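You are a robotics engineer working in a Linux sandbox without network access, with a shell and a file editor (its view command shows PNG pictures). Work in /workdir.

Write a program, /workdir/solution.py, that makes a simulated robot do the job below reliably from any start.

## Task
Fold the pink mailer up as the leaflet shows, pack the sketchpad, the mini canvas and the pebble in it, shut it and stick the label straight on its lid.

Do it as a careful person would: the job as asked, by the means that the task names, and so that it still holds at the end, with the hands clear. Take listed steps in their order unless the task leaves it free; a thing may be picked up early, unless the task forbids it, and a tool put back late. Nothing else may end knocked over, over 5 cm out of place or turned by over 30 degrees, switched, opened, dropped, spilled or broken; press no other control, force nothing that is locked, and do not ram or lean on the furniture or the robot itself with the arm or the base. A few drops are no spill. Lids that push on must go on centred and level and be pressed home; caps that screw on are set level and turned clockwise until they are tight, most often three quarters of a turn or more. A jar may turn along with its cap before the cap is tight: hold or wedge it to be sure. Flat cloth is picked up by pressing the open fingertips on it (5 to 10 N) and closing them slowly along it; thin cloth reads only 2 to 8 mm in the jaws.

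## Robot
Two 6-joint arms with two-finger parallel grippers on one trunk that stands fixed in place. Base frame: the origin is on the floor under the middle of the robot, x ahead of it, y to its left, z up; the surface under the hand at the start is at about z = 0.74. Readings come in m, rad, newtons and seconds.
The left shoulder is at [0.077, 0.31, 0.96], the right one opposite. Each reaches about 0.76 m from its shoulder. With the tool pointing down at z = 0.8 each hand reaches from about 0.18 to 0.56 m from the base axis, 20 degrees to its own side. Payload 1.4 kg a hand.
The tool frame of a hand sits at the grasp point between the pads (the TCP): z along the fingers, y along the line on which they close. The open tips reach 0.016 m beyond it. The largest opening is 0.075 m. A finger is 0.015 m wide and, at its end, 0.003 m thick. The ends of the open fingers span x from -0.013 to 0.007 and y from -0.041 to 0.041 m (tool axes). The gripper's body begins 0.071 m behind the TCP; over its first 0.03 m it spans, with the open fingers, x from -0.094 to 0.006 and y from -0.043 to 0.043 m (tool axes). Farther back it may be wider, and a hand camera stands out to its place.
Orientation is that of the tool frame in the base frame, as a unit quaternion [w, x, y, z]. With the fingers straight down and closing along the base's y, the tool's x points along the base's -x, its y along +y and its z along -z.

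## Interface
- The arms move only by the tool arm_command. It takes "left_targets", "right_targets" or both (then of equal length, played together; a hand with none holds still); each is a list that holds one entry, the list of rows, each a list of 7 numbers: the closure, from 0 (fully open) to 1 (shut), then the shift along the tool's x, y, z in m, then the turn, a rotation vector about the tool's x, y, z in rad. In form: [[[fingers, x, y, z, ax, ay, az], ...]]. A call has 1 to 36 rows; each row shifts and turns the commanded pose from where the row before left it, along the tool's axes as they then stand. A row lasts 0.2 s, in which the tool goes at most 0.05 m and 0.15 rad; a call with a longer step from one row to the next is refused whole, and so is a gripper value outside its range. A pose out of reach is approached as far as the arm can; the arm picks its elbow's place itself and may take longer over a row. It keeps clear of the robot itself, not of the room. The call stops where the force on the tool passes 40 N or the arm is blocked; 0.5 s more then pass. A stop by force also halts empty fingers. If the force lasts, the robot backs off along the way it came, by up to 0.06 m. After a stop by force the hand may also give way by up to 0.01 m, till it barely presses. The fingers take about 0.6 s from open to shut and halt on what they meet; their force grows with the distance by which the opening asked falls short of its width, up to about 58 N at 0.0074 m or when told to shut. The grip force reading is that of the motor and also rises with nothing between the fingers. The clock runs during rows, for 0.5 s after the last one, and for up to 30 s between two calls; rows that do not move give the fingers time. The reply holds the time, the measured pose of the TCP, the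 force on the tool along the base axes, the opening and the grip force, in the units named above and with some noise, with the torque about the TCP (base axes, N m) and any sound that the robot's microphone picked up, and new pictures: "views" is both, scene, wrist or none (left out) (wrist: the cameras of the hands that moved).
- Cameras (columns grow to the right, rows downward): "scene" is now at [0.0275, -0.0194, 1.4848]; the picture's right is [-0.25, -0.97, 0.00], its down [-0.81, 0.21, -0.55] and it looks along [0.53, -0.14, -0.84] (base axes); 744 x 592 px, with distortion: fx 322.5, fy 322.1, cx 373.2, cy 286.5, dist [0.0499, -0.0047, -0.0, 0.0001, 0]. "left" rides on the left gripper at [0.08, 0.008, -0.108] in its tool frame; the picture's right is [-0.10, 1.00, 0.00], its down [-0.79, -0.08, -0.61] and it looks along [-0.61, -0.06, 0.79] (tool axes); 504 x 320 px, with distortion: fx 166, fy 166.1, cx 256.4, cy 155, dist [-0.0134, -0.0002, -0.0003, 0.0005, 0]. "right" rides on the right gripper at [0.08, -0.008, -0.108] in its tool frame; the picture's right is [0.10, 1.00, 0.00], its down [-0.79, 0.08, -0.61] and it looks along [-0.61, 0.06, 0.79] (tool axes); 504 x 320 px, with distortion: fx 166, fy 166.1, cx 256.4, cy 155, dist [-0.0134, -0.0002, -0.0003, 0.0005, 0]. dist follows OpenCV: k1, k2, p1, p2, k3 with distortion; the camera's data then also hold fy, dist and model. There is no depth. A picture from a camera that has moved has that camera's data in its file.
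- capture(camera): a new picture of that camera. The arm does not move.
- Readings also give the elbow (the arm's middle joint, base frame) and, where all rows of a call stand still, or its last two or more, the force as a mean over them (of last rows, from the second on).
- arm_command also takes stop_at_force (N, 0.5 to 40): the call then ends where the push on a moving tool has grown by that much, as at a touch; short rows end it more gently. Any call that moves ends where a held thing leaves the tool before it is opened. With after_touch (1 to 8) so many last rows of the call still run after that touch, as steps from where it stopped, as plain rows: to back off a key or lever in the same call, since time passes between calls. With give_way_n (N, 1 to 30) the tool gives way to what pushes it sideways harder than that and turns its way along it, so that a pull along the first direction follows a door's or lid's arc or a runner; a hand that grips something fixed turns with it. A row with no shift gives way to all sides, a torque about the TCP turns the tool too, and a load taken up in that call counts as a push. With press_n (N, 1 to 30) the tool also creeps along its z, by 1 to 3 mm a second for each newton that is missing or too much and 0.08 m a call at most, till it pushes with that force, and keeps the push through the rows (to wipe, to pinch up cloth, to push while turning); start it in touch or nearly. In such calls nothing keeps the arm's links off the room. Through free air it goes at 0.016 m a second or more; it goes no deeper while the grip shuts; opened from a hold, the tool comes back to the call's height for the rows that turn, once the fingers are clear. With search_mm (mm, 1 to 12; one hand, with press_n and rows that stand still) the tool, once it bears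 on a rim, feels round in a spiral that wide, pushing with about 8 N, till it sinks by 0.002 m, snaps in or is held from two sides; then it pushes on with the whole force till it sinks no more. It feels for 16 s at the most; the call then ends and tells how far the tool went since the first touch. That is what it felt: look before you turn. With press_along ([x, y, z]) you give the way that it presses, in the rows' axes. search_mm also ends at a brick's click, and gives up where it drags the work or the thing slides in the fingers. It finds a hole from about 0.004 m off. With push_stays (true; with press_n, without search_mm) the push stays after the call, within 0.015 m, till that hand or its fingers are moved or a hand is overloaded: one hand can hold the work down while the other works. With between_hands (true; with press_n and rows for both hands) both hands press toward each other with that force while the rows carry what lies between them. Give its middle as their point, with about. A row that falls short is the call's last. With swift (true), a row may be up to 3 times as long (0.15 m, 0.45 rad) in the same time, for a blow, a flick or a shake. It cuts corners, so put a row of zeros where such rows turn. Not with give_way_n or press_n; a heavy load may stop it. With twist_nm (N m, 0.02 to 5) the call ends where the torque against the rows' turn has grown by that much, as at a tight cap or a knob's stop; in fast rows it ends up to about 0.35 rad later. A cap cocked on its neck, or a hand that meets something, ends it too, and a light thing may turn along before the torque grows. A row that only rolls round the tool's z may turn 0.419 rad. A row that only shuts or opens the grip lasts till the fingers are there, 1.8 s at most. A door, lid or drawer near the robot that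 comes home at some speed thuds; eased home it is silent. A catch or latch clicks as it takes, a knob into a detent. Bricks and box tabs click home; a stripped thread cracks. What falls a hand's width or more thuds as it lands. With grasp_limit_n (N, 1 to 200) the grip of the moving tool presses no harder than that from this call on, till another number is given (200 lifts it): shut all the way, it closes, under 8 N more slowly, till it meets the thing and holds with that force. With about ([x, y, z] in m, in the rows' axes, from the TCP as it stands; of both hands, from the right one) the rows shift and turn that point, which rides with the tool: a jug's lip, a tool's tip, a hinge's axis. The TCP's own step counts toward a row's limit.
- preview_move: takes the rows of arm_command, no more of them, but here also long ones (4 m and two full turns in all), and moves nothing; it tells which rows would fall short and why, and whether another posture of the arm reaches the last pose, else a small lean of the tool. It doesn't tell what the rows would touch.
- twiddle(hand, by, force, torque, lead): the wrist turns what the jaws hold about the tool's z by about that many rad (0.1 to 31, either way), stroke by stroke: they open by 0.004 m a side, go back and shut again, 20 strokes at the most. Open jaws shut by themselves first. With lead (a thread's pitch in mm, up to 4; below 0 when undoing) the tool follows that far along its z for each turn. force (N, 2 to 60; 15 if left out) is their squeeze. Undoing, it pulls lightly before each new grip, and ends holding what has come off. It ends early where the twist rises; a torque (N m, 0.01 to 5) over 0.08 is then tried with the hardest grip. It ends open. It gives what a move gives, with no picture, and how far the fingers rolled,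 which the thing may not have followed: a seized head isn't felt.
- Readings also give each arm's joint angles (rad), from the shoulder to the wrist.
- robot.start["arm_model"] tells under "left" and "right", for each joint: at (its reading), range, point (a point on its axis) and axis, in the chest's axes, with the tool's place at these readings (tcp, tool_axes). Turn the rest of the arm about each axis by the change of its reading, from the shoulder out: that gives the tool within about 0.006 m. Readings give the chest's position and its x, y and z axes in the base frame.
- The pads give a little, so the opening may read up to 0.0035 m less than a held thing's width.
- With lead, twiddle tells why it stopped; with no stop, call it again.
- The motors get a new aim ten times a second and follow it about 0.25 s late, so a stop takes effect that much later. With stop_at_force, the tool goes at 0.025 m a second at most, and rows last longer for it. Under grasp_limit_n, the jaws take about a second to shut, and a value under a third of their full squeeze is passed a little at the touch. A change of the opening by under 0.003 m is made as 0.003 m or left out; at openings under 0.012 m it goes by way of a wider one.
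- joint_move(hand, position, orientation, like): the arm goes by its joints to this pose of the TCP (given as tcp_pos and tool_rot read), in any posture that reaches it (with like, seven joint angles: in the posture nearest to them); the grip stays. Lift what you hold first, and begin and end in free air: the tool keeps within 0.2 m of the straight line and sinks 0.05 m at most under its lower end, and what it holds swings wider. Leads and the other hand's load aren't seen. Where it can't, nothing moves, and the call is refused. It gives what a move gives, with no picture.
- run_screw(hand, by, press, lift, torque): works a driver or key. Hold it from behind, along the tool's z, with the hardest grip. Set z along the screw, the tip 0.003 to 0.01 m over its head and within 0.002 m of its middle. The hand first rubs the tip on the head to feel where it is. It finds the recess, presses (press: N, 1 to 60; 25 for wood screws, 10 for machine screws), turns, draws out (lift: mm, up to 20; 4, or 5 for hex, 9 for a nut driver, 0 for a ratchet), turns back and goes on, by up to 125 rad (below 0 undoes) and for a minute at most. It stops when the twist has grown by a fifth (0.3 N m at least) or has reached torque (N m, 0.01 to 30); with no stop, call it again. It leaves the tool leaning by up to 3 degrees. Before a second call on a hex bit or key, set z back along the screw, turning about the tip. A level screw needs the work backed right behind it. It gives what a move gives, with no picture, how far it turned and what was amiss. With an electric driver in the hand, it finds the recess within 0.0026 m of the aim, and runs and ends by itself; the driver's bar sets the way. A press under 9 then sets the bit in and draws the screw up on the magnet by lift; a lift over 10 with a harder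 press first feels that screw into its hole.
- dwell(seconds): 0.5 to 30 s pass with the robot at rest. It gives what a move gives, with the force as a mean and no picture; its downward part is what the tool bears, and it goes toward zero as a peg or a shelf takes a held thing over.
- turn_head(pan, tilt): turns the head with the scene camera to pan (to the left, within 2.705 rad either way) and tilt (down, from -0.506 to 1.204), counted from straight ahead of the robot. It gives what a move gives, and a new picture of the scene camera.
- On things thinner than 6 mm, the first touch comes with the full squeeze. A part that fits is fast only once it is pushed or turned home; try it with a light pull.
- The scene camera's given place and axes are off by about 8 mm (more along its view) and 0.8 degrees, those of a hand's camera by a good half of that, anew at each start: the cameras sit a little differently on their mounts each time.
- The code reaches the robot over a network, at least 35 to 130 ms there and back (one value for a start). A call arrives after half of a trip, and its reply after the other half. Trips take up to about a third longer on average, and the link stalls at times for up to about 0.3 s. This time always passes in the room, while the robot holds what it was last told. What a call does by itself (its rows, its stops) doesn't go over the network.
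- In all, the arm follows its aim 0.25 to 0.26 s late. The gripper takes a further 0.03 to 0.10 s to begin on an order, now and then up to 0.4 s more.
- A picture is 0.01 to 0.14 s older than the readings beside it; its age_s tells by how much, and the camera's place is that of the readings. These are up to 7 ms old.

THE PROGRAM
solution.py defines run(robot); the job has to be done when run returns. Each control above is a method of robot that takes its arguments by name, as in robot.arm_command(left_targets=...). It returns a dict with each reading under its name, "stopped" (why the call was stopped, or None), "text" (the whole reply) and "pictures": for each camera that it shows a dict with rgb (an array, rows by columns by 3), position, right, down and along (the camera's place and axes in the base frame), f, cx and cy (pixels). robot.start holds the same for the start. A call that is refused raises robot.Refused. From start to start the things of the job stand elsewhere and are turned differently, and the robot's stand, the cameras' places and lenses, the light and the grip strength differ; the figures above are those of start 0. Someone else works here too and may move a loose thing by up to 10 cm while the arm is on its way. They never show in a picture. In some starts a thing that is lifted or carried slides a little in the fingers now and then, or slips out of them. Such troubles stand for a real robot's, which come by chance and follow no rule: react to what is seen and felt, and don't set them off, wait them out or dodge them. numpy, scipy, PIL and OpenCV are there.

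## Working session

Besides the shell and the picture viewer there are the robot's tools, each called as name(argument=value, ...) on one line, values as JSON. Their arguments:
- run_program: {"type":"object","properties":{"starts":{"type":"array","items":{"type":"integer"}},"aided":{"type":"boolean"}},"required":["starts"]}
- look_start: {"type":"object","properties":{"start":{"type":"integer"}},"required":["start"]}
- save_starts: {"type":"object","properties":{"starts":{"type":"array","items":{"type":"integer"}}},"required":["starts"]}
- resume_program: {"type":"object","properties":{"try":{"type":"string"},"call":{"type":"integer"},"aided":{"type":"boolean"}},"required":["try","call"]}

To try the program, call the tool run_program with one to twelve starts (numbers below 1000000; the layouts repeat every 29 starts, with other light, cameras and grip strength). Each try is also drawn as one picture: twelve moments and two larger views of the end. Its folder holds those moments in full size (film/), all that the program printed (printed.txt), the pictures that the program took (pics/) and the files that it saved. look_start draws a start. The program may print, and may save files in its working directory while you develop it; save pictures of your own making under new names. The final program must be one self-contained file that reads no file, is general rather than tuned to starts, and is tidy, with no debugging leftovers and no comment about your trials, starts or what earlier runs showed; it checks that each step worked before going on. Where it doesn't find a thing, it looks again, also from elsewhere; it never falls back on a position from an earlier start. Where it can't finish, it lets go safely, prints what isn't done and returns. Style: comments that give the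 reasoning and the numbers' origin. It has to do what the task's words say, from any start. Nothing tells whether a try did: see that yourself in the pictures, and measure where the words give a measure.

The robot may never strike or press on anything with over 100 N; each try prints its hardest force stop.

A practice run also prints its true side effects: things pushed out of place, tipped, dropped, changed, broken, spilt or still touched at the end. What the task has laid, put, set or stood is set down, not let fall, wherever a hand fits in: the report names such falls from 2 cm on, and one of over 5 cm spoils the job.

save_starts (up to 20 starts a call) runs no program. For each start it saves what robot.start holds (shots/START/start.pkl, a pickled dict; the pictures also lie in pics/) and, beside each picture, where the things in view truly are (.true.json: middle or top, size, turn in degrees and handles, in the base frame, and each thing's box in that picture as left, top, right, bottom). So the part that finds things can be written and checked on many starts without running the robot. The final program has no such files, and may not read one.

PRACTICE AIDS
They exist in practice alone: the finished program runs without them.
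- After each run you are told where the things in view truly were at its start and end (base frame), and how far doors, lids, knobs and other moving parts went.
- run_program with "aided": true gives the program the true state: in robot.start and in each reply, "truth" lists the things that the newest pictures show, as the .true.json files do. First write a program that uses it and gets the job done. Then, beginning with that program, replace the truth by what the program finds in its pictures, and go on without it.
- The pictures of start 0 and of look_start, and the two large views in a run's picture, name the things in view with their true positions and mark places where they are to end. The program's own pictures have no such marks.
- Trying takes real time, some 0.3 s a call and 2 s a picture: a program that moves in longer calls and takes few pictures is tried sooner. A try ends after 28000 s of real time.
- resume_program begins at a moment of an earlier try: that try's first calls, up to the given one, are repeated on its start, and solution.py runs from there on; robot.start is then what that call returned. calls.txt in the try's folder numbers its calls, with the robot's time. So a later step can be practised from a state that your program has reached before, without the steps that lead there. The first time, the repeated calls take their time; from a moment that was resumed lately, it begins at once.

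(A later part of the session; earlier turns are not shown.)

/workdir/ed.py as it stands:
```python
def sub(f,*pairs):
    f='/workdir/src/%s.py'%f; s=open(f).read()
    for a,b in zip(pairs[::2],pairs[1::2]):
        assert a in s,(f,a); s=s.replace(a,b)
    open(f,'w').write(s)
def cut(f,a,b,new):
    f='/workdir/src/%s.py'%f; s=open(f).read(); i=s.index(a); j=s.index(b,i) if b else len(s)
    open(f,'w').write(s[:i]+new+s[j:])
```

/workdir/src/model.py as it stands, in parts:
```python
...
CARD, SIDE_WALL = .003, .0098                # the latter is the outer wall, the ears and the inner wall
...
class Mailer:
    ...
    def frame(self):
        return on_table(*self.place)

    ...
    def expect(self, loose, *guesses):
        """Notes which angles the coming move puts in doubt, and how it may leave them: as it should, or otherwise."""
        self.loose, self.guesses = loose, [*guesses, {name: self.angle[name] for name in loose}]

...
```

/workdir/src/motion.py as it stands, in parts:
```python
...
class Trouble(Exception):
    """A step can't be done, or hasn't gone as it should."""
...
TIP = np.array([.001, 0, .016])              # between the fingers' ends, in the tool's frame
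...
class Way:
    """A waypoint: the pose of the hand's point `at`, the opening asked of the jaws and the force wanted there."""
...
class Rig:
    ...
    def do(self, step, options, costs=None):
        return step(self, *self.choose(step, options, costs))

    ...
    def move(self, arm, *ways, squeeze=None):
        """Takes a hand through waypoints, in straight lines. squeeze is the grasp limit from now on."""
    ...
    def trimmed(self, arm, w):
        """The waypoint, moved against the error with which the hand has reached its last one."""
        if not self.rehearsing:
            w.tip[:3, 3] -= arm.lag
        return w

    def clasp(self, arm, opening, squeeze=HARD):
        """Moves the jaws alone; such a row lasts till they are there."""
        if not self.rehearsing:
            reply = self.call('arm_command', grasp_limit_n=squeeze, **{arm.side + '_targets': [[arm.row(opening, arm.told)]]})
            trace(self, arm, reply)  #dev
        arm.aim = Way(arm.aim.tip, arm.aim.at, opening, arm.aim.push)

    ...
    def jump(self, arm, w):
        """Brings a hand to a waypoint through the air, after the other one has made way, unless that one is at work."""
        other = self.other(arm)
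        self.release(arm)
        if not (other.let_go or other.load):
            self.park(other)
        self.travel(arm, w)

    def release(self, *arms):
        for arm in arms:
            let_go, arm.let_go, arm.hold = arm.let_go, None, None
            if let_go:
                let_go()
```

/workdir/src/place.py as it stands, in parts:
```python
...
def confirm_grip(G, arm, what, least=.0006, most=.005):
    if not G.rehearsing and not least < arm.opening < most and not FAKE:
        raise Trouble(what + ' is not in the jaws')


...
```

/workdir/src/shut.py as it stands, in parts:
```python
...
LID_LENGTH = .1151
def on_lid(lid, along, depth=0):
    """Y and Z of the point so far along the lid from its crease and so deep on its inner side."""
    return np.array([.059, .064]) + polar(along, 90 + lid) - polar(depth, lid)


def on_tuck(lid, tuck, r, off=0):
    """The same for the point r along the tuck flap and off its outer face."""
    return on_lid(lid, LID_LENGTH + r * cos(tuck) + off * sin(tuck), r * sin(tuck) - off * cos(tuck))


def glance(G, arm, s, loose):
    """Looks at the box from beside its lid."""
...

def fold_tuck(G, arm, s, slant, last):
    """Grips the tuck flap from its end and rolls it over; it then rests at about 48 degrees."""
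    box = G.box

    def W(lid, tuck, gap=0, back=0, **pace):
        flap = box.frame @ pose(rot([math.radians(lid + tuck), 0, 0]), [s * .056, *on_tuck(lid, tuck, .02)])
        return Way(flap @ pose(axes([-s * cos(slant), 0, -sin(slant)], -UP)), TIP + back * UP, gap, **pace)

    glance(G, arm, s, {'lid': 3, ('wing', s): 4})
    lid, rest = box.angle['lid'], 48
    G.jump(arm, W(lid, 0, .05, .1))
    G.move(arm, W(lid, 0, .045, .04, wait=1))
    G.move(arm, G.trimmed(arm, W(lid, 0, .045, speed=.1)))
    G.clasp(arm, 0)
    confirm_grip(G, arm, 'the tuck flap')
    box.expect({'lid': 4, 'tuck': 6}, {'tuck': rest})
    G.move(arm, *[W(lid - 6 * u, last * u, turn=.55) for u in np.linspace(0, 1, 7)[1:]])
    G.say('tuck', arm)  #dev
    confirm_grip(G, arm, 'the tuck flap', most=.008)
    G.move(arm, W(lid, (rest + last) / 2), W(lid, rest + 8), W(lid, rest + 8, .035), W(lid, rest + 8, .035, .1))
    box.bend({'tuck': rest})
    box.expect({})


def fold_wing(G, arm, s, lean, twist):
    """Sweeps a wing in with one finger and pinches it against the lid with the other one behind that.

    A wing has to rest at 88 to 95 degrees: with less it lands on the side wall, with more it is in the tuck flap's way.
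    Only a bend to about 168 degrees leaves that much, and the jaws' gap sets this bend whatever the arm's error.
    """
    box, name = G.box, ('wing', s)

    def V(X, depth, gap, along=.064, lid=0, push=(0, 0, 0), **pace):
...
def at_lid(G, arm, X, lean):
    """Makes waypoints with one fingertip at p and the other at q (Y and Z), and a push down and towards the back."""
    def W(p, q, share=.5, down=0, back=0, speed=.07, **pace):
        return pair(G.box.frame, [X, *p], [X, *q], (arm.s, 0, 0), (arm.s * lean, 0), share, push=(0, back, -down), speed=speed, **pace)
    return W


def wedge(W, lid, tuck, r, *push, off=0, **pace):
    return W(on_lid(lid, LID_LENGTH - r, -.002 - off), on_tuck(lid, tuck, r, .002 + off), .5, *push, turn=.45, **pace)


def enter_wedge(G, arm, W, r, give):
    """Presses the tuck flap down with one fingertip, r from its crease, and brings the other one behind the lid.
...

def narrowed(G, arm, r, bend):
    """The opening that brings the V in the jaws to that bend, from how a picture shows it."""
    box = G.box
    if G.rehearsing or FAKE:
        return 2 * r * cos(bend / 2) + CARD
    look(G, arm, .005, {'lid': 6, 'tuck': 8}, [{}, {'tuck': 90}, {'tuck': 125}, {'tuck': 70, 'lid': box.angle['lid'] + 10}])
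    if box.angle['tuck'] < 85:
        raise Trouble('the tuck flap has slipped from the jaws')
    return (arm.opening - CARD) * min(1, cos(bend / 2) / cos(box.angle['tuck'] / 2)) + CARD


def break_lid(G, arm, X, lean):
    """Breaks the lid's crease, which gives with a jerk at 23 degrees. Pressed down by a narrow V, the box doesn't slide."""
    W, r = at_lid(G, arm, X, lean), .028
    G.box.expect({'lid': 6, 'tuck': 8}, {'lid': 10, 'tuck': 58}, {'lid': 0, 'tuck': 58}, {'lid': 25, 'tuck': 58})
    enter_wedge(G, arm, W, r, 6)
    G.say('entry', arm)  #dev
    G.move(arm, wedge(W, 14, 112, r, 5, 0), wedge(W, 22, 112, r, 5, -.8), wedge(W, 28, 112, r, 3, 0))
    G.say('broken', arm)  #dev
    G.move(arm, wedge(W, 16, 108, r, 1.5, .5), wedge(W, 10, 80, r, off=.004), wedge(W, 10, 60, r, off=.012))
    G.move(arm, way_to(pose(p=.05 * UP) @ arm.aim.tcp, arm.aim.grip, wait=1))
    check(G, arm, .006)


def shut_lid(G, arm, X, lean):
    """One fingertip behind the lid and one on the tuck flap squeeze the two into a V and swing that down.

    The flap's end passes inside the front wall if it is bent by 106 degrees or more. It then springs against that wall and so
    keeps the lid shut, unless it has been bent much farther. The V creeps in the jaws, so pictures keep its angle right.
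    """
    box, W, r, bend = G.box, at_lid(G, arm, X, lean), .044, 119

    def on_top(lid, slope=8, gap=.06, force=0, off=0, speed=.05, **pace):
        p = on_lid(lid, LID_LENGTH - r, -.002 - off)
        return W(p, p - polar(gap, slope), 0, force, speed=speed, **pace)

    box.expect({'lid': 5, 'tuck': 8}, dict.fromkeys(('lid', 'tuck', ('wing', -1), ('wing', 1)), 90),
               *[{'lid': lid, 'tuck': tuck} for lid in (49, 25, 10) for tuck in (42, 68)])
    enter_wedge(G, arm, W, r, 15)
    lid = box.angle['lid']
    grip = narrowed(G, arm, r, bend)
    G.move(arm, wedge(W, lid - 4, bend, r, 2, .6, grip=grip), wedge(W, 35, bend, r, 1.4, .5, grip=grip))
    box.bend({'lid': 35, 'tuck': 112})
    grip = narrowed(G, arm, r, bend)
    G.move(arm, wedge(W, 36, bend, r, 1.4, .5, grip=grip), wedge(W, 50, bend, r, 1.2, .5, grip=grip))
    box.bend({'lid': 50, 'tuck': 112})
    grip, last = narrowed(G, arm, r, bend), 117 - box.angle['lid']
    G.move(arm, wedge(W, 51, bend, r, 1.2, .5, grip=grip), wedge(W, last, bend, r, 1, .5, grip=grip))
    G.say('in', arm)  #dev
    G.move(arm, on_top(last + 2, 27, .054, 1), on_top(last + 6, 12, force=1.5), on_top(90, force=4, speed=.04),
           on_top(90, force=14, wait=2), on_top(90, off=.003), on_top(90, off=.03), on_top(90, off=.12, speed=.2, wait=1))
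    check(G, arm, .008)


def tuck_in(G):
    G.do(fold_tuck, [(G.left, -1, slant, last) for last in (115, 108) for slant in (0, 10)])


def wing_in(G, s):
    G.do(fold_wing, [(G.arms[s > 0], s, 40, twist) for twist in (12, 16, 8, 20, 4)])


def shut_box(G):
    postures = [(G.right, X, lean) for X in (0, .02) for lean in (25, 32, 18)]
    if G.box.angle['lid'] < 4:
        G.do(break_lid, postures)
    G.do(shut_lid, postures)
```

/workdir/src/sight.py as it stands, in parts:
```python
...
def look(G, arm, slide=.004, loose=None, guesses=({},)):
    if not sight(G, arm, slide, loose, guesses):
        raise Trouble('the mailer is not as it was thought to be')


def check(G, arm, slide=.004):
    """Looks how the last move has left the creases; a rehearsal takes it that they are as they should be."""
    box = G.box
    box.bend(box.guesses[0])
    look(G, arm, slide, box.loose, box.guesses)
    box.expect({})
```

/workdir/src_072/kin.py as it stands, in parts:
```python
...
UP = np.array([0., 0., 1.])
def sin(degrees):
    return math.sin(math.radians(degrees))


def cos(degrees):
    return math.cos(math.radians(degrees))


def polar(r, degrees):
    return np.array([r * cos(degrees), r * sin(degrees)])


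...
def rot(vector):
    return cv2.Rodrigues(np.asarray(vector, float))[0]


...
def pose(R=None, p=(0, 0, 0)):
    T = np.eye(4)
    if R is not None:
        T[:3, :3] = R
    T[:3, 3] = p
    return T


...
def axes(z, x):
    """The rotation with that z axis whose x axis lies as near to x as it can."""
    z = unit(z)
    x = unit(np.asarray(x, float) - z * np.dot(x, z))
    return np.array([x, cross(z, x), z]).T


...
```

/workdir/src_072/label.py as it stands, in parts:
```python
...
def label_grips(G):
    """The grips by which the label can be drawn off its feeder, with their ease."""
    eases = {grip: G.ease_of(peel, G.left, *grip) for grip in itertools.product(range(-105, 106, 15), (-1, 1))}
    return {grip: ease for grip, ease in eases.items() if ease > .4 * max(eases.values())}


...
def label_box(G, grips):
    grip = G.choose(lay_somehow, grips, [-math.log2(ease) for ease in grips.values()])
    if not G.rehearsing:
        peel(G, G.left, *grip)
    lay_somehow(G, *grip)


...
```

View /workdir/m1.png

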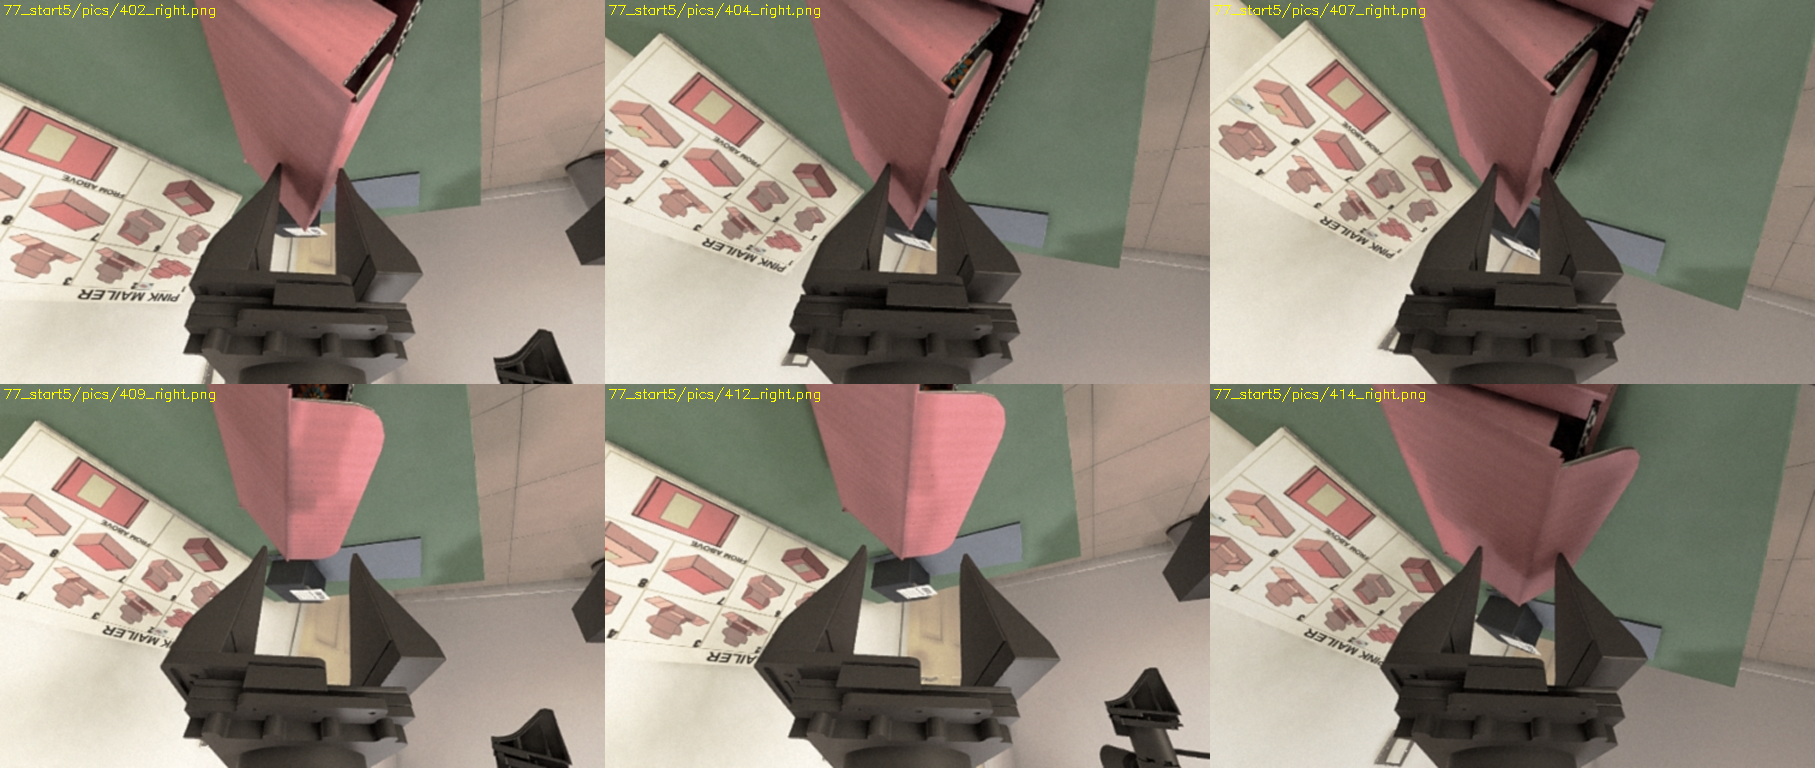

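```bash
cd /workdir && cat src/main.py src/place.py
```

```text
# ----------------------------------------------------------------------------------------------------------- the job

def next_step(G):
    """The first thing that the state of the job still calls for: (what it is, how often it may be tried, the step).

    The places wished for are those at which both arms reach that step best.
    """
    box = G.box
    if -1 not in box.locked:
        if rolled(box.angle, -1):
            return 'locking the left side', 5, lambda G: arrange(G, (.4, -.12, -110), roll_left)
        if flat_jobs(box):
            return 'creasing the blank', 16, crease_blank
        if not hooked(box, -1):
            return 'raising the left flap', 4, lambda G: arrange(G, (.42, -.15, -85), hook_left)
        if not creased(box, -1):
            return 'creasing the left flap', 4, lambda G: arrange(G, (.42, -.15, -90), lambda G: crease_side(G, -1, G.arms))
        if box.angle['front'] < 28:
            return 'raising the front wall', 5, lambda G: arrange(G, (.425, -.14, -80), raise_front)
        return 'locking the left side', 5, lambda G: arrange(G, (.4, -.12, -130), lock_left)
    if 1 not in box.locked:
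        return 'locking the right side', 6, lambda G: with_holder(G, -1, (.42, -.15, -90), lock_right, (-25, -32))
    for name in GOODS:
        if name in G.desk.things:
            return 'packing the ' + name, 8, lambda G: pack_goods(G, name)
    if box.angle['lid'] < 80:
        if box.angle['tuck'] < 30:
            return 'folding the tuck flap', 4, lambda G: with_holder(G, 1, (.44, -.18, -80), tuck_in)
        for s, wish in ((-1, (.375, -.08, -90)), (1, (.385, -.1, -103))):
            if box.angle['wing', s] < 85:
                return 'folding the wings', 8, lambda G: with_holder(G, -s, wish, lambda G: wing_in(G, s))
        return 'shutting the lid', 4, shut_for_label
    if 'label' in G.desk.things:
        return 'laying the label', 4, lambda G: label_box(G, label_grips(G))
    if not G.labelled:
        return 'pressing the label on', 3, press_label
    return None


def let_go(G):
    """Takes both hands off whatever they hold or touch."""
    for arm in G.arms:
        try:
            if arm.load and holds_goods(G, arm):
                arm.rebase(0)
                G.move(arm, way_to(pose(p=.05 * UP) @ arm.tcp, 0))
                arm.put_back()
            elif arm.let_go:
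                G.release(arm)
            elif apply(arm.tcp, TIP)[2] < TABLE + .17:
                arm.rebase(arm.grip)
                withdraw(G, arm, min(OPEN, arm.opening + .02), .05)
        except Trouble as trouble:
            print('  letting go:', trouble)
        arm.load = 0
    G.desk.heed()


def regroup(G):
    """After trouble: lets go, and finds out anew where the mailer is and how it has been left."""
    let_go(G)
    box = G.box
    if not box.locked and box.angle['front'] > 12:
        # Walls that neither a hand nor a rolled side holds have fallen back, and the blank may have rocked onto its lid.
        front = min(box.angle['front'], 46)
        fallen = [{'front': front, 'back': back, 'base': base} for back, base in ((42, 0), (42, 42), (20, 20), (0, 0))]
        box.expect({**dict.fromkeys(NAMES[5:], 5), **box.loose, 'front': 8, 'back': 8, 'base': 5},
                   *[{**guess, **walls} for guess in box.guesses
                     for walls in ([{'front': 84, 'back': 84}] if rolled({**box.angle, **guess}, -1) else fallen)])
    box.bend(box.guesses[0])
    find_mailer(G, 40)
    # Some shapes look alike from the head, so a hand's camera has the last word.
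    box.expect(box.loose, {}, *box.guesses)
    x, y, _ = box.place
    G.do(overview, [(G.right, x - dx, y - dy, lean) for dy in (.12, .2) for dx in (.05, .1) for lean in (-20, 0)])
    check(G, G.right)


def run(robot):
    G, tries, lost = Rig(robot), collections.Counter(), survey
    G, tries, lost = begin(G, tries, lost)  #dev
    while True:
        what, allowed, step = ('looking round', 12, lost) if lost else next_step(G) or (None, 0, None)
        G.mark(what, tries, lost)  #dev
        if step is None:
            for arm in G.arms:
                G.park(arm)
            return print('done')
        tries[what] += 1
        if tries[what] > allowed:
            let_go(G)
            return print('not done: stuck at', what)
        try:
            step(G)
            lost = None
        except Trouble as trouble:
            print(f'{what}: {trouble}')
            lost = lost or regroup


# ------------------------------------------------------------------------------------- holding and moving the mailer

PITCHES = (0, -8, 8, -16, 16, -24, -32)      # a hand's lean towards the lid, the likelier ones first


def withdraw(G, arm, gap, back):
    """Takes the push off, opens the jaws to that gap and draws the hand back along its fingers."""
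    tcp = arm.aim.tcp
    G.move(arm, way_to(tcp, arm.aim.grip), way_to(tcp, gap), way_to(tcp @ pose(p=-back * UP), gap), squeeze=HARD)


def press(G, arm, force):
    G.move(arm, Way(arm.aim.tip, arm.aim.at, arm.aim.grip, downward(force)))


def on_wall(t, wall, y, z):
    """Y and Z of an ear's point that is y from its wall and z up it, when that wall is raised by so many degrees."""
    return t * (.059 + z * cos(wall) - y * sin(wall)), CARD / 2 + z * sin(wall) + y * cos(wall)


def on_ear(box, s, t, wall, pitch, up=0, opened=False, **pace):
    """The waypoint for a grip on an ear's middle. Open jaws straddle the ear where it leans at rest."""
    Y, Z = on_wall(t, wall, .036, .036)
    X = .0905 + opened * cos(box.angle[ear(t, s)]) * np.interp(wall, (0, 90), (.046, .034))
    return way(box.frame, [s * X, Y + up * sin(pitch), Z + up * cos(pitch)], FRONT, (0, pitch),
               gap=opened * np.interp(wall, (0, 90), (.05, .032)), **pace)


def confirm_grip(G, arm, what, least=.0006, most=.005):
    if not G.rehearsing and not least < arm.opening < most and not FAKE:
        raise Trouble(what + ' is not in the jaws')


def at_side(box, s, Y, pitch):
    """Makes waypoints for work on a side wall.

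    The fingertips are at p and q, each given as (inwards from the wall's crease, up); the push slopes down from inwards.
    """
    def W(p, q, force=0, slope=90, **pace):
        a, b = ([s * (.0931 - inwards), Y, Z] for inwards, Z in (p, q))
        return pair(box.frame, a, b, FRONT, (0, pitch), push=force * np.array([-s * cos(slope), 0, -sin(slope)]), **pace)
    return W


def weigh_place(G, frame, least=.004):
    """Rehearses the mailer itself at a place: clear of other things, and with no more than a corner of its base off the table."""
    points = G.box.points(frame)
    G.need(cKDTree(G.desk.points).query(points, distance_upper_bound=.05)[0].min(), least, .025, 'the card meets things')
    G.need(min(map(G.desk.margin, apply(frame, spread_over(OUTLINES[0], 1)))), -.03, .015, "the table's edge")


def slide(G, arm, place):
    """Slides the mailer, which the hand holds, to a new place. The pads hold it rigidly, so it follows the hand."""
    hand, goal = inv(G.box.frame) @ arm.aim.tip, on_table(*place)
    count = steps(arm.aim.tip, goal @ hand, .04, .2)
    tips = [between(arm.aim.tip, goal @ hand, (k + 1) / count) for k in range(count)]
    if G.rehearsing:
        for tip in tips:
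            G.box.place = place_of(tip @ inv(hand))
            weigh_place(G, G.box.frame)
            G.move(arm, Way(tip, arm.aim.at, arm.aim.grip))
    else:
        press(G, arm, 0)
        before = inv(arm.tcp) @ G.box.frame
        G.move(arm, Way(tips[-1], arm.aim.at, arm.aim.grip, speed=.09, turn=.35))
        G.box.place = place_of(arm.tcp @ before)
        G.doubt[30:, 30:] += np.diag([.004, .004, 2]) ** 2
    G.box.place[2] = place[2] + wrap(G.box.place[2] - place[2])


def drag(G, arm, s, t, pitch, place):
    """Moves the blank by an ear that stands."""
    box, loose = G.box, {ear(t, s): 6, WALL[t]: 3}

    def W(*height_and_jaws, **pace):
        return on_ear(box, s, t, box.angle[WALL[t]] - t * box.angle['base'], pitch, *height_and_jaws, **pace)

    G.jump(arm, W(.06, True, wait=1))
    look(G, arm, .006, loose)
    G.move(arm, W(.03, True), W(0, True, speed=.08), W(wait=1))
    confirm_grip(G, arm, 'the ear')
    slide(G, arm, place)
    G.move(arm, W(0, True), W(.06, True, wait=1))
    look(G, arm, .006, loose)


def on_side(box, s, pitch, Z, gap, **pace):
    """The waypoint astride a rolled side wall, near its front, out of the lid's way."""
    return at_side(box, s, -.022, pitch)([.0034 + gap / 2, Z], [.0034 - gap / 2, Z], share=.5, **pace)


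def side_release(G, arm, s, pitch):
    W = functools.partial(on_side, G.box, s, pitch)
    return lambda: G.move(arm, W(.04, SIDE_WALL, grip=0), W(.04, .03), W(.12, .035))


def hold_side(G, arm, s, pitch):
    W = functools.partial(on_side, G.box, s, pitch)
    if arm.hold == (s, pitch):
        return
    G.release(G.other(arm))
    G.jump(arm, W(.11, .045, wait=1))
    look(G, arm, .008, {'lid': 3, ('wing', s): 3})
    card = G.box.points()
    G.need(hand_gap(W(.04, .02).tcp, .02, card[card[:, 2] > TABLE + .08]), -.003, .006, 'the lid')
    G.move(arm, W(.08, .035), W(.04, .035, speed=.1), W(.04, SIDE_WALL, grip=0, wait=2))
    confirm_grip(G, arm, 'the side wall', .004, .016)
    arm.hold, arm.let_go = (s, pitch), side_release(G, arm, s, pitch)


def carry(G, arm, s, pitch, place):
    hold_side(G, arm, s, pitch)
    slide(G, arm, place)
    G.release(arm)


def remoteness(place, other):
    """How far apart two places of the mailer are; 5 cm count as much as 25 degrees."""
    return length((np.asarray(place) - other) / (.05, .05, 25))


def transfer(G, goal):
    """Brings the mailer to a place, in stages if one grip doesn't reach all the way."""
    for _ in range(3):
        here = G.box.place
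        if remoteness(here, goal) < .4:
            return
        sides = [s for s in WALL if rolled(G.box.angle, s)]
        if sides:
            step, grips = carry, [(G.arms[s > 0], s, pitch) for pitch in (-30, -22, -38, -44) for s in sides]
        else:
            step, grips = drag, [(arm, s, t, pitch) for pitch in (-8, -20, 5) for t in (1, -1) for s in (1, -1)
                                 for arm in G.arms[::-1] if G.box.angle[ear(t, s)] > 55 and (t > 0 or G.box.angle['base'] < 5)]
        stages = [here + np.multiply(share, goal - here) for share in (1, (1, 1, .4), (.4, .4, 1), .5, (1, 0, .5), (0, 1, .5))]
        G.do(step, [(*grip, stage) for stage in stages for grip in grips],
             [2 * (stage is not stages[0]) + .3 * remoteness(stage, goal) + .7 * k / len(grips)
              for stage in stages for k in range(len(grips))])
    G.need(1 - remoteness(G.box.place, goal), 0, .5, 'the mailer can not be brought there')


def places_near(G, wish):
    """Places for the mailer and their costs, which grow with the distance from the wish; staying put saves a move."""
    places = [wish + np.array(d) for d in itertools.product((-.06, -.04, -.02, 0, .02, .04), np.arange(-.24, .07, .03),
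                                                            np.arange(-45, 46, 9))]
    return [G.box.place] + places, np.array([.35 * remoteness(G.box.place, wish) - .4]
                                            + [.35 * remoteness(place, wish) for place in places])


def make_room(G, wish, work):
    """Brings the mailer to the place nearest to the wish that gives room for some work."""
    def work_at(G, place):
        G.box.place = place
        work(G)

    def bring_there(G, place):
        if place is not G.box.place:
            weigh_place(G, on_table(*place))
        G.need(G.ease_of(work_at, place, floor=G.floor), 0, 1, G.why)
        transfer(G, place)

    places, costs = places_near(G, wish)
    transfer(G, *G.choose(bring_there, [(place,) for place in places], costs))


def arrange(G, wish, work):
    make_room(G, wish, work)
    work(G)


def with_holder(G, s, wish, work, pitches=(-35, -42, -28)):
    """The same for work during which the other hand holds the side s; that hand also brings the box there."""
    arm = G.arms[s > 0]

    def hold_there(G, pitch, place):
        hold_side(G, arm, s, pitch)
        if remoteness(place, G.box.place) > .2:
            slide(G, arm, place)
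        press(G, arm, 8)
        work(G)

    def hold_it(G):
        G.do(hold_there, [(pitch, G.box.place) for pitch in pitches])

    places, costs = places_near(G, wish)
    try:
        best = G.choose(hold_there, [(pitch, place) for pitch in pitches for place in places],
                        np.concatenate([costs + .25 * k for k in range(len(pitches))]))
    except Trouble:
        return arrange(G, wish, hold_it)
    hold_there(G, *best)
```

```bash
cd /workdir && cat src/label.py src/dev.py; cat ed.py; nproc
```

```text
# ---------------------------------------------------------------------------------------------------------- the label
#
# The label's frame has Y along its long side, pointing into the feeder. Its first 24 mm stand out over the feeder's lip.

LABEL_ON_LID = np.array([.02, 0, .0655])     # as the leaflet shows it: right of the lid's middle, its long side along Y


def at_label(label, heading, camera, tilt, gap=0, back=0, up=0, **pace):
    """The waypoint with the jaws across the label's faces, 12 mm in from its edge.

    The fingers head so many degrees to the left of its Y and dip by tilt; the camera is on their left (1) or right (-1).
    """
    ahead = np.array([-sin(heading), cos(heading), 0])
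    R = axes(ahead * cos(tilt) - UP * sin(tilt), camera * cross(UP, ahead))
    return Way(label @ pose(R, np.array([.019 * sin(heading), -.0305, up]) - back * ahead), TIP, gap, **pace)


def levelled(T):
    """The pose turned the shortest way till its Z points up."""
    axis = cross(T[:3, 2], UP)
    return pose(rot(axis / max(length(axis), 1e-9) * math.acos(min(1., T[2, 2]))) @ T[:3, :3], T[:3, 3])


def peel(G, arm, heading, camera):
    def W(*jaws_and_offsets, pull=0, **pace):
        return at_label(G.desk.things['label'] @ pose(p=[0, -pull, 0]), heading, camera, 15, *jaws_and_offsets, **pace)

    # The arm's errors change with its posture, so the label is looked at with the hand as it will be for the grip.
    G.jump(arm, W(.03, .035, .06, wait=1))
    if not G.rehearsing and not FAKE:
        top = find(take_picture(G, arm)[0], 'label', G.desk.things['label'], .035, 15, rise=.006)
        if top is None:
            raise Trouble('the label is not on its feeder')
        G.desk.note('label', top)
    G.desk.heed(but=('label',))
    G.need(hand_gap(W(.03, .035).tcp, .03, G.box.points()), .005, .025, 'the mailer')
    G.move(arm, W(.03, .035, .003, wait=1))
    G.move(arm, G.trimmed(arm, W(.03, speed=.06)))
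    G.say('at label', arm)  #dev
    G.clasp(arm, 0, SQUEEZE)
    G.move(arm, W(up=.006, pull=.015, speed=.03), W(up=.02, pull=.07, speed=.05), W(up=.07, pull=.07))
    arm.load = .08


def on_label(G, arm, X, up, gap=0, **pace):
    """The waypoint for the other hand's fingertips on the label's place, X to the right of its middle."""
    return way(G.box.frame, LABEL_ON_LID + [X, 0, up], (arm.s, 0, 0), (arm.s * 25, 0), gap=gap, **pace)


def lay(G, arm, heading, camera, flip, tilt):
    """Lowers the label on the lid, its far end first. The other hand first sees how it hangs, and then holds it down."""
    other, turn, shift = G.other(arm), flip, np.zeros(3)

    def W(up, gap=0, back=0, **pace):
        return at_label(G.box.frame @ pose(spin(turn), LABEL_ON_LID + shift), heading, camera, tilt, gap, back, up, **pace)

    G.jump(arm, W(.065, wait=1))
    G.jump(other, on_label(G, other, .035, .11, wait=1))
    for _ in range(0 if G.rehearsing or FAKE else 2):
        # The label runs on from the pads and sags by some 7 degrees. Laid flat about the pads, it should be in its place.
        expected = arm.tcp @ inv(at_label(np.eye(4), heading, camera, -7).tcp)
        picture = take_picture(G, other)
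        seen = find(picture[0], 'label', expected, .03, 22, rise=.006, tilt=.12)
        if seen is None:
            arm.load = 0
            raise Trouble('the label is not in the jaws')
        sight(G, other, .002, picture=picture)
        seen = other.tcp @ inv(picture[1]) @ seen
        pads = apply(arm.tcp, TIP)
        flat = inv(G.box.frame) @ levelled(pose(seen[:3, :3], pads)) @ pose(p=(seen[:3, 3] - pads) @ seen[:3, :3])
        more = -wrap(heading_of(flat), 180)
        turn += more
        # The hand turns about the label's place, and takes the label's error round with it.
        shift[:2] = (spin(more) @ (shift + LABEL_ON_LID - flat[:3, 3]))[:2]
        trace_label(G, flat, seen)  #dev
        G.move(arm, W(.065, speed=.08, wait=1))
    G.move(arm, W(.03, speed=.05), W(.008, speed=.03))
    # The fingertips press a little way from the pads, on the part of the label that is lying.
    away = G.box.frame[:3, :3] @ spin(turn) @ [0, .012, 0]

    def P(up, **pace):
        w = on_label(G, other, .008, up, **pace)
        w.tip[:3, 3] += away
        return w

    G.move(other, P(.04), P(.012), P(0, speed=.03), P(0, push=downward(8)))
    G.clasp(arm, .012)
    arm.load = 0
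    G.desk.forget('label')
    G.move(arm, W(.012, .012, .04, speed=.03), W(.06, .012, .07))
    G.move(other, P(.005), P(.05))


def smooth(G, arm):
    """Presses the label on all over, with both fingertips at once, and then sees where it is."""
    G.jump(arm, on_label(G, arm, 0, .06, .024, wait=1))
    for gap, places in ((.024, (0, .02, -.02)), (.064, (-.02, 0, .02))):
        G.move(arm, *[on_label(G, arm, X, up, gap, push=downward(force), speed=.06)
                      for X in places for up, force in ((.01, 0), (0, 10), (.01, 0))])
    G.move(arm, on_label(G, arm, .02, .11, OPEN, wait=1))
    look(G, arm, .006, {'lid': 3})
    if not G.rehearsing and not FAKE:
        seen = find(take_picture(G, arm)[0], 'label', G.box.frame @ pose(p=LABEL_ON_LID), .05)
        if seen is None:
            raise Trouble('the label is not on the lid')
        seen = inv(G.box.frame) @ seen
        print(f'the label is {1000 * length(seen[:2, 3] - LABEL_ON_LID[:2]):.0f} mm from its place and turned by '
              f'{wrap(heading_of(seen), 180):.0f} degrees')
    G.labelled = True


def label_grips(G):
    """The grips by which the label can be drawn off its feeder, with their ease."""
    eases = {grip: G.ease_of(peel, G.left, *grip) for grip in itertools.product(range(-105, 106, 15), (-1, 1))}
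    return {grip: ease for grip, ease in eases.items() if ease > .4 * max(eases.values())}


def lay_somehow(G, heading, camera):
    G.left.load = .08
    G.do(lay, [(G.left, heading, camera, flip, tilt) for tilt in (20, 27, 35) for flip in (0, 180)])


def label_box(G, grips):
    grip = G.choose(lay_somehow, grips, [-math.log2(ease) for ease in grips.values()])
    if not G.rehearsing:
        peel(G, G.left, *grip)
    lay_somehow(G, *grip)


def press_label(G):
    G.do(smooth, [(arm,) for arm in G.arms[::-1]])


def shut_for_label(G):
    """A shut box offers no grip, so it is shut at a place where the label can be laid on it as well."""
    def shut_and_label(G):
        shut_box(G)
        label_box(G, grips)

    G.release(*G.arms)
    grips = label_grips(G)
    make_room(G, (.39, -.11, -105), shut_and_label)
    shut_box(G)
import pickle, time, builtins, os
_LOG=open('log.txt','w'); _T0=time.time(); INFO={}; FAKE=False; STATE=None; STOP_AT=None; SAY=True; LOST_MAX=99
def print(*a):
    _LOG.write(' '.join(str(x) for x in a)+'\n'); _LOG.flush()
def f3(v, k=1000): return '[' + ' '.join('%.0f' % (k * x) for x in v) + ']'
TRUE={'front wall':'front','back wall':'back','lid':'lid','tuck flap':'tuck'}
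for _w,_s in(('left',-1),('right',1)):
    for _a,_b in {'front ear':'front ear','back ear':'back ear','outer wall':'outer','wall top':'top','inner wall':'inner','lid wing':'wing'}.items(): TRUE[_w+' '+_a]=(_b,_s)
def short(n): return n if isinstance(n,str) else 'LR'[n[1]>0]+''.join(w[0] for w in n[0].split())
class Rec:
    def __init__(S,robot):
        S._r=robot; S.start=robot.start; S.Refused=robot.Refused; S._f=open('rec.pkl','wb'); S.tr={}; S.n=0; S.t=0; S.fresh=set(); S._log('start',{},robot.start)
    def _log(S,n,k,r):
        d={a:b for a,b in r.items() if a!='pictures'}; S.t=r.get('t',S.t)
        d['pictures']={c:{a:b for a,b in p.items() if a!='rgb'} for c,p in r.get('pictures',{}).items()}
        for t in r.get('truth') or []: S.tr[t['name']]=t
        if d['pictures']: S.fresh={TRUE[t['name'][12:]] for t in r.get('truth') or [] if t['name'][12:] in TRUE}
        if not FAKE: pickle.dump((S.n,n,k,d),S._f); S._f.flush()
    def __getattr__(S,n):
        f=getattr(S._r,n)
        def g(**k):
            r=f(**k); S.n+=1; S._log(n,k,r); return r
        return g
def true_angles(G): return {TRUE[k[12:]]:t['now'] for k,t in G.robot.tr.items() if k[12:] in TRUE and 'now' in t}
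def true_place(G):
    m=G.robot.tr.get('pink mailer'); return None if m is None else np.array([*m['centre'][:2],m['yaw']])
def trace(G,a,reply):
    M=G.box.frame; R=M[:3,:3].T; tip=apply(a.tcp,a.aim.at)
    snd=[l for l in reply['text'].split('\n') if not l.startswith(('t:','left','right','chest','head'))]
    print(' .%d'%G.robot.n,a.side[0],f3(apply(inv(M),tip)),'e',f3(R@a.lag),f3(R@rotvec(a.tcp[:3,:3]@a.aim.tip[:3,:3].T),57.3),'F',f3(R@reply[a.side+'_force'],1),'g%.1f/%.0f'%(a.opening*1000,reply[a.side+'_finger_force']),' '.join(snd)[:130])
def _arg(a):
    if isinstance(a,Arm): return a.side[0].upper()
    if callable(a): return a.__name__
    if isinstance(a,(np.ndarray,tuple)): return '('+' '.join(map(_arg,a))+')'
    return a if isinstance(a,str) else '%.3g'%a
def trace_choice(G,step,best):
    if G.rehearsing: return
    e=G.ease_of(step,*best); print('>',step.__name__,*map(_arg,best),*(['ease %.2f'%(e-G.slack),G.why] if e<1 else []),'SLACK'*(G.slack>0))
def trace_route(G,arm,route,most):
    if most<-.004: print('ROUTE',arm.side,G.robot.n,'%.0f mm'%(most*1000),len(set(route)))
def trace_look(G,arm,view,fit,loose,good,d9):
    ta=true_angles(G); m=true_place(G); b=G.box; fresh=G.robot.fresh
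    d=f3(b.place*[1,1,.001]) if m is None else 'dm[%.0f %.0f %.0f]'%((b.place[0]-m[0])*1000,(b.place[1]-m[1])*1000,wrap(b.place[2]-m[2]))
    print('look%d'%G.robot.n,'s' if arm is None else arm.side[0],'' if good else 'BAD','%d/%d'%(fit.hits,fit.misses),d,'d'+f3(d9[6:]*[1,1,.001]),'h'+f3(d9[:3])+'%.1f'%np.degrees(length(d9[3:6])),
          ' '.join('%s=%.0f'%(short(n),b.angle[n])+('(%.0f)'%ta[n] if n in fresh else '') for n in NAMES if n in loose or (n in fresh and abs(ta[n]-b.angle[n])>7)))
    im=cv2.resize(view.rgb[...,::-1].astype(np.uint8),None,fx=1.5,fy=1.5,interpolation=cv2.INTER_CUBIC)
    for p,h,ms in zip(*INFO.get((fit.hits,fit.misses),([],[],[]))): cv2.circle(im,tuple(np.round(((p+.5)*1.5-.5)*16).astype(int).tolist()),16,(0,255,255) if h else (0,0,255) if ms else (255,0,0),-1,cv2.LINE_AA,4)
    INFO.clear(); cv2.imwrite('look%03d.jpg'%G.robot.n,im)
def trace_find(view,name,top,share):
    t=_G[0].robot.tr.get(name) if _G else None
    print('find',_G[0].robot.n if _G else '',name,'%.2f'%share,f3(top[:3,3]),'%.0f'%heading_of(top),'' if t is None else 'err'+f3(top[:2,3]-t['centre'][:2])+'%.0f'%wrap(heading_of(top)-t['yaw'],90))
def trace_chart(G,rgb,grid):
    im=np.ascontiguousarray(rgb[...,::-1].astype(np.uint8)); px=lambda P:np.round((np.asarray(P)[:,:2]-grid[0,0])/.005).astype(np.int32)
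    cv2.polylines(im,[px(G.desk.outline)],True,(255,255,255),1)
    for n,c in G.desk.clouds.items():
        for p in px(c): cv2.circle(im,tuple(p.tolist()),0,{'leaflet':(255,0,0),'board':(0,255,255),'clutter':(0,0,255)}.get(n,(255,0,255)),-1)
    cv2.imwrite('chart.png',np.rot90(im[:,50:250])[:,::-1])
def _say(G,txt,*arms):
    if G.rehearsing or FAKE or not SAY or not G.robot.tr: return
    o={}
    for a in arms:
        G.robot.capture(camera=a.side); ta=true_angles(G); o.update({short(n):round(ta[n]) for n in G.robot.fresh if abs(ta[n]-G.box.angle[n])>4})
    m=G.robot.tr['pink mailer']; print(txt,' '.join('%s=%s'%kv for kv in sorted(o.items())),'dm'+f3((true_place(G)-G.box.place)*[1,1,.001]),'tilt %d'%m['tilt'] if m['tilt']>1 else '')
Rig.say=_say
_G=[]; _MK=open('marks.pkl','wb')
class Stop(Exception): pass
def _mark(G,name,tries=None,lost=None):
    if G.rehearsing: return
    arms=[{k:(vars(v) if k=='aim' else None if k in('let_go','put_back') else v) for k,v in vars(a).items()} for a in G.arms]
    extra={k:v for k,v in vars(G).items() if k not in('robot','left','right','arms','box','desk')}
    pickle.dump(dict(name=name,n=G.robot.n,arms=arms,box=vars(G.box),desk=vars(G.desk),extra=extra,tr=G.robot.tr,tries=dict(tries or {}),lost=lost and lost.__name__),_MK); _MK.flush()
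    print('== %s | call %d t %.0f real %.0f'%(name,G.robot.n,G.robot.t,time.time()-_T0),f3(G.box.place*[1,1,.001]))
    if STOP_AT and name and STOP_AT in name: raise Stop
    if lost and tries['looking round']>=LOST_MAX: raise Stop
Rig.mark=_mark
_Rig_init=Rig.__init__
def _init(G,robot):
    global FAKE
    FAKE=type(robot).__name__=='Fake'
    if STATE:
        pic=dict(rgb=np.zeros((9,9,3)),along=[0,0,1],right=[1,0,0],position=[0,0,0],f=1,cx=1,cy=1)
        robot.start['pictures']=dict(left=pic,right=pic)
        for d in STATE['arms']:
            robot.start.setdefault(d['side']+'_opening',d['opening']); robot.start.setdefault(d['side']+'_joint angles',np.insert(d['q'],2,0))
    _Rig_init(G,Rec(robot)); _G.append(G)
Rig.__init__=_init
def begin(G,tries,lost):
    if STATE:
        for a,d in zip(G.arms,STATE['arms']):
            vars(a).update(d); a.aim=Way(None,TIP,0); vars(a.aim).update(d['aim'])
            if FAKE: G.robot._r.T[a.side]=a.told
            if a.hold: a.let_go=side_release(G,a,*a.hold)
        vars(G.box).update(STATE['box']); vars(G.desk).update(STATE['desk']); vars(G).update(STATE['extra']); G.robot.tr=dict(STATE['tr'],**({} if FAKE else G.robot.tr))
        G.robot.n=STATE['n']; lost=STATE['lost'] and globals()[STATE['lost']]
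    return G,tries,lost
def fake_survey(G):
    if G.desk.outline is not None: return
    t=G.robot.tr; G.box.place=true_place(G); view=View(G.robot.start['pictures']['scene'])
    for n,k in KINDS.items(): G.desk.note(n,pose(spin(t[n]['yaw']),[*t[n]['centre'][:2],TABLE+(LABEL_HEIGHT if n=='label' else BOARD+k.height)]))
    G.desk.board=G.desk.things['label']@pose(p=[0,-.069,0]); chart_table(G,view)
    x0=G.desk.outline[:,0].min(); G.desk.outline=np.float32([[x0,-.9],[x0,G.desk.outline[:,1].max()],[1,G.desk.outline[:,1].max()],[1,-.9]])
    G.desk.put('board',apply(G.desk.board,block(.16,.36,-.076,-.075,step=.015)))
    G.desk.put('leaflet',[(x0+.47,y,TABLE+z) for y in np.arange(-.4,.1,.015) for z in np.arange(0,.3,.04)])
    G.desk.put('clutter',[(x,-.68,TABLE+z) for x in np.arange(.3,.8,.015) for z in (0,.05)])
_run=run
def run(robot):
    import traceback
    try: _run(robot)
    except Stop: pass
    except Exception: print('CRASH',traceback.format_exc()[-900:])
def trace_packed(G,arm,name):
    if G.rehearsing or FAKE or not G.robot.tr: return
    G.robot.capture(camera=arm.side); t=G.robot.tr; M=on_table(*true_place(G))
    print('packed',name,f3(apply(inv(M),t[name]['centre'])),'%.0f'%wrap(t[name]['yaw']-heading_of(M),90),'tilt %d'%t[name].get('tilt',0))
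def trace_label(G,flat,seen):
    t=G.robot.tr.get('label'); s=inv(G.box.frame)@seen
    print('label flat',f3(flat[:3,3]),'%.1f'%wrap(heading_of(flat),180),'seen',f3(s[:3,3]),'%.1f'%wrap(heading_of(s),180),'tilt %.0f'%np.degrees(np.arccos(s[2,2])),
          *(['true',f3(apply(inv(on_table(*true_place(G))),t['centre'])),'%.1f'%wrap(t['yaw']-true_place(G)[2],180),t.get('tilt')] if t else []))
def sub(f,*pairs):
    f='/workdir/src/%s.py'%f; s=open(f).read()
    for a,b in zip(pairs[::2],pairs[1::2]):
        assert a in s,(f,a); s=s.replace(a,b)
    open(f,'w').write(s)
def cut(f,a,b,new):
    f='/workdir/src/%s.py'%f; s=open(f).read(); i=s.index(a); j=s.index(b,i) if b else len(s)
    open(f,'w').write(s[:i]+new+s[j:])
2
```

```bash
cd /workdir && cp -r src src_077 && cat > e.py <<'EOF'
from ed import *
cut('shut','def fold_tuck(','def fold_wing(','''def at_tuck(box, s, slant):
    """Makes waypoints for a grip on the tuck flap's end s."""
    def W(lid, tuck, gap=0, back=0, **pace):
        flap = box.frame @ pose(rot([math.radians(lid + tuck), 0, 0]), [s * .056, *on_tuck(lid, tuck, .02)])
        return Way(flap @ pose(axes([-s * cos(slant), 0, -sin(slant)], -UP)), TIP + back * UP, gap, **pace)
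    return W


def grip_tuck(G, arm, s, W, gap):
    glance(G, arm, s, {'lid': 3, 'tuck': 3, ('wing', s): 4})
    lid, tuck = G.box.angle['lid'], G.box.angle['tuck']
    G.jump(arm, W(lid, tuck, gap + .005, .1))
    G.move(arm, W(lid, tuck, gap, .04, wait=1))
    G.move(arm, G.trimmed(arm, W(lid, tuck, gap, speed=.1)))
    G.clasp(arm, 0)
    confirm_grip(G, arm, 'the tuck flap')
    return lid, tuck


def fold_tuck(G, arm, s, slant, last):
    """Grips the tuck flap from its end and rolls it over; it then rests at about 44 degrees."""
    W, rest = at_tuck(G.box, s, slant), 44
    lid, tuck = grip_tuck(G, arm, s, W, .045)
    G.box.expect({'lid': 4, 'tuck': 6}, {'tuck': rest})
    G.move(arm, *[W(lid - 6 * u, tuck + (last - tuck) * u, turn=.55) for u in np.linspace(0, 1, 7)[1:]])
    G.say('tuck', arm)  #dev
    confirm_grip(G, arm, 'the tuck flap', most=.008)
    G.move(arm, W(lid, (rest + last) / 2), W(lid, rest + 12), W(lid, rest + 12, .035), W(lid, rest + 12, .035, .1))
    G.box.bend({'tuck': rest})
    G.box.expect({})


def raise_lid(G, arm, s, slant):
    """Stands a lid that has sprung open again up by its tuck flap. A push along the lid keeps the box from sliding."""
    W = at_tuck(G.box, s, slant)
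    lid, tuck = grip_tuck(G, arm, s, W, .024)
    G.box.expect({'lid': 6, 'tuck': 6}, {'lid': 12}, {'lid': 25})
    G.move(arm, *[W(a, tuck, push=G.box.frame[:3, :3] @ [0, *-polar(3, 90 + a)], speed=.08) for a in np.linspace(lid, 2, 6)[1:]])
    G.say('raised', arm)  #dev
    G.move(arm, W(10, tuck), W(10, tuck, .024), W(10, tuck, .024, .06))
    check(G, arm, .01)


''')
cut('shut','def narrowed(','def break_lid(','''def depth_of_wedge(G, arm, usual):
    """How far from the crease the fingertips are on the V, by their gap and by the V's angle in a picture."""
    box = G.box
    if G.rehearsing or FAKE:
        return usual
    look(G, arm, .005, {'lid': 6, 'tuck': 8}, [{}, {'tuck': 90}, {'tuck': 125}, {'tuck': 70, 'lid': box.angle['lid'] + 10}])
    if box.angle['tuck'] < 85:
        raise Trouble('the tuck flap has slipped from the jaws')
    return np.clip((arm.opening - CARD) / 2 / cos(box.angle['tuck'] / 2), .02, .044)


''')
cut('shut','def shut_lid(','def tuck_in(','''def shut_lid(G, arm, X, lean):
    """One fingertip behind the lid and one on the tuck flap squeeze the two into a V and swing that down.

    With the lid at 60 degrees, the flap's end passes inside the front wall if it is bent by 106 degrees or more. It then
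    springs against that wall and so keeps the lid shut, unless it has been bent much farther. The V creeps out of the jaws
    and pushes the box along, so pictures keep its angle right.
    """
    box, W, bend = G.box, at_lid(G, arm, X, lean), 118

    def on_top(lid, slope=8, gap=.06, force=0, off=0, speed=.05, **pace):
        p = on_lid(lid, LID_LENGTH - r, -.002 - off)
        return W(p, p - polar(gap, slope), 0, force, speed=speed, **pace)

    box.expect({'lid': 5, 'tuck': 8}, dict.fromkeys(('lid', 'tuck', ('wing', -1), ('wing', 1)), 90),
               *[{'lid': lid, 'tuck': tuck} for lid in (49, 25, 10) for tuck in (45, 68)])
    enter_wedge(G, arm, W, .044, 15)
    for usual, lid in (.038, 40), (.033, 53):
        r = depth_of_wedge(G, arm, usual)
        G.move(arm, wedge(W, min(lid - 5, box.angle['lid']), bend, r, 2, .5), wedge(W, lid, bend, r, 1.8, .4))
        box.bend({'lid': lid + 2, 'tuck': 112})
    r = depth_of_wedge(G, arm, .03)
    G.move(arm, wedge(W, 55, bend, r, 1.8, .4), wedge(W, 64, bend, r, 1.5, .3), wedge(W, 69, 110, r, 1.5))
    G.say('in', arm)  #dev
    G.move(arm, on_top(74, 25, .05, 1.5), on_top(79, 12, force=2), on_top(90, force=4, speed=.04), on_top(90, force=14, wait=2),
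           on_top(90, off=.003), on_top(90, off=.03), on_top(90, off=.12, speed=.2, wait=1))
    check(G, arm, .008)


''')
sub('shut','''def wing_in(''','''def lid_up(G):
    G.do(raise_lid, [(arm, arm.s, slant) for slant in (0, 10, 20) for arm in G.arms])


def wing_in(''')
sub('main','''    if box.angle['lid'] < 80:
''','''    if box.angle['lid'] < 80:
        if box.angle['lid'] > 32:
            return 'raising the lid again', 4, lid_up
''')
sub('label','''        shut_box(G)
        label_box(G, grips)

    G.release(*G.arms)
    grips = label_grips(G)
''','''        shut_box(G)
        if grips:
            label_box(G, grips)

    G.release(*G.arms)
    grips = label_grips(G) if 'label' in G.desk.things else {}
''')
EOF
python3 e.py && ./mk.py from=074_start5:327 lost=2 && python3 dry.py 5 | tail -3; grep -v '^ \.' dry/5/log.txt | tail -22 | cut -c1-150; cat dry.py | head -60
```

```text
resume 074_start5 call 327 shutting the lid
built 2647
== shutting the lid | call 327 t 0 real 0 [384 -96 -103]
> bring_there (0.41 -0.08 -132) 
> carry L -1 -38 (0.41 -0.08 -132) 
> break_lid R 0 32 
> shut_lid R 0 25 
== laying the label | call 346 t 47 real 4 [409 -74 -133]
> lay_somehow 0 -1 
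> lay L 0 -1 0 35 
== pressing the label on | call 359 t 82 real 5 [409 -74 -133]
> smooth R 
== None | call 364 t 104 real 5 [409 -74 -133]
done
"""Kinematics-only stand-in for the robot: checks reach of a program offline. dry.py START -> dry/START/log.txt"""
import sys, pickle, json, os, time
exec(open('/workdir/src/kin.py').read())
def truth(i):
    return list({x['name']:x for c in ['scene','left','right'] for x in json.load(open(f'/workdir/shots/{i}/pics/000_{c}.true.json'))['things']}.values())
class Fake:
    class Refused(Exception): pass
    def __init__(S,i):
        S.start=pickle.load(open(f'/workdir/shots/{i}/start.pkl','rb')); S.start['truth']=truth(i); S.t=0
        S.T={k:linkage(s,np.delete(S.start[k+'_joint angles'],2)).tool for k,s in (('left',-1),('right',1))}; S.g=dict(left=.075,right=.075)
    def reply(S):
        r=dict(S.start,stopped=None,text='',t=S.t,pictures={})
        for k,s in (('left',-1),('right',1)): r[k+'_joint angles']=np.insert(joints(s,S.T[k]),2,0).tolist(); r[k+'_opening']=S.g[k]
        return r
    def arm_command(S,left_targets=None,right_targets=None,**k):
        for s,rows in (('left',left_targets),('right',right_targets)):
            for row in rows[0] if rows else []:
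                assert length(np.array(row[1:4]))<=.05 and length(np.array(row[4:]))<=.15
                S.T[s]=S.T[s]@pose(rot(row[4:]),row[1:4]); S.g[s]=.075*(1-row[0])
        S.t+=.6+.2*len((left_targets or right_targets)[0]); return S.reply()
    def __getattr__(S,n): return lambda **k: S.reply()
if __name__=='__main__':
    i=int(sys.argv[1]); os.makedirs(f'/workdir/dry/{i}',exist_ok=True); os.chdir(f'/workdir/dry/{i}')
    g={}; exec(compile(open('/workdir/solution.py').read(),'solution.py','exec'),g)
    if len(sys.argv)>2:
        import cProfile,pstats; cProfile.run('g["run"](Fake(i))','prof'); pstats.Stats('prof').sort_stats('tottime').print_stats(14)
    else: g['run'](Fake(i))
```

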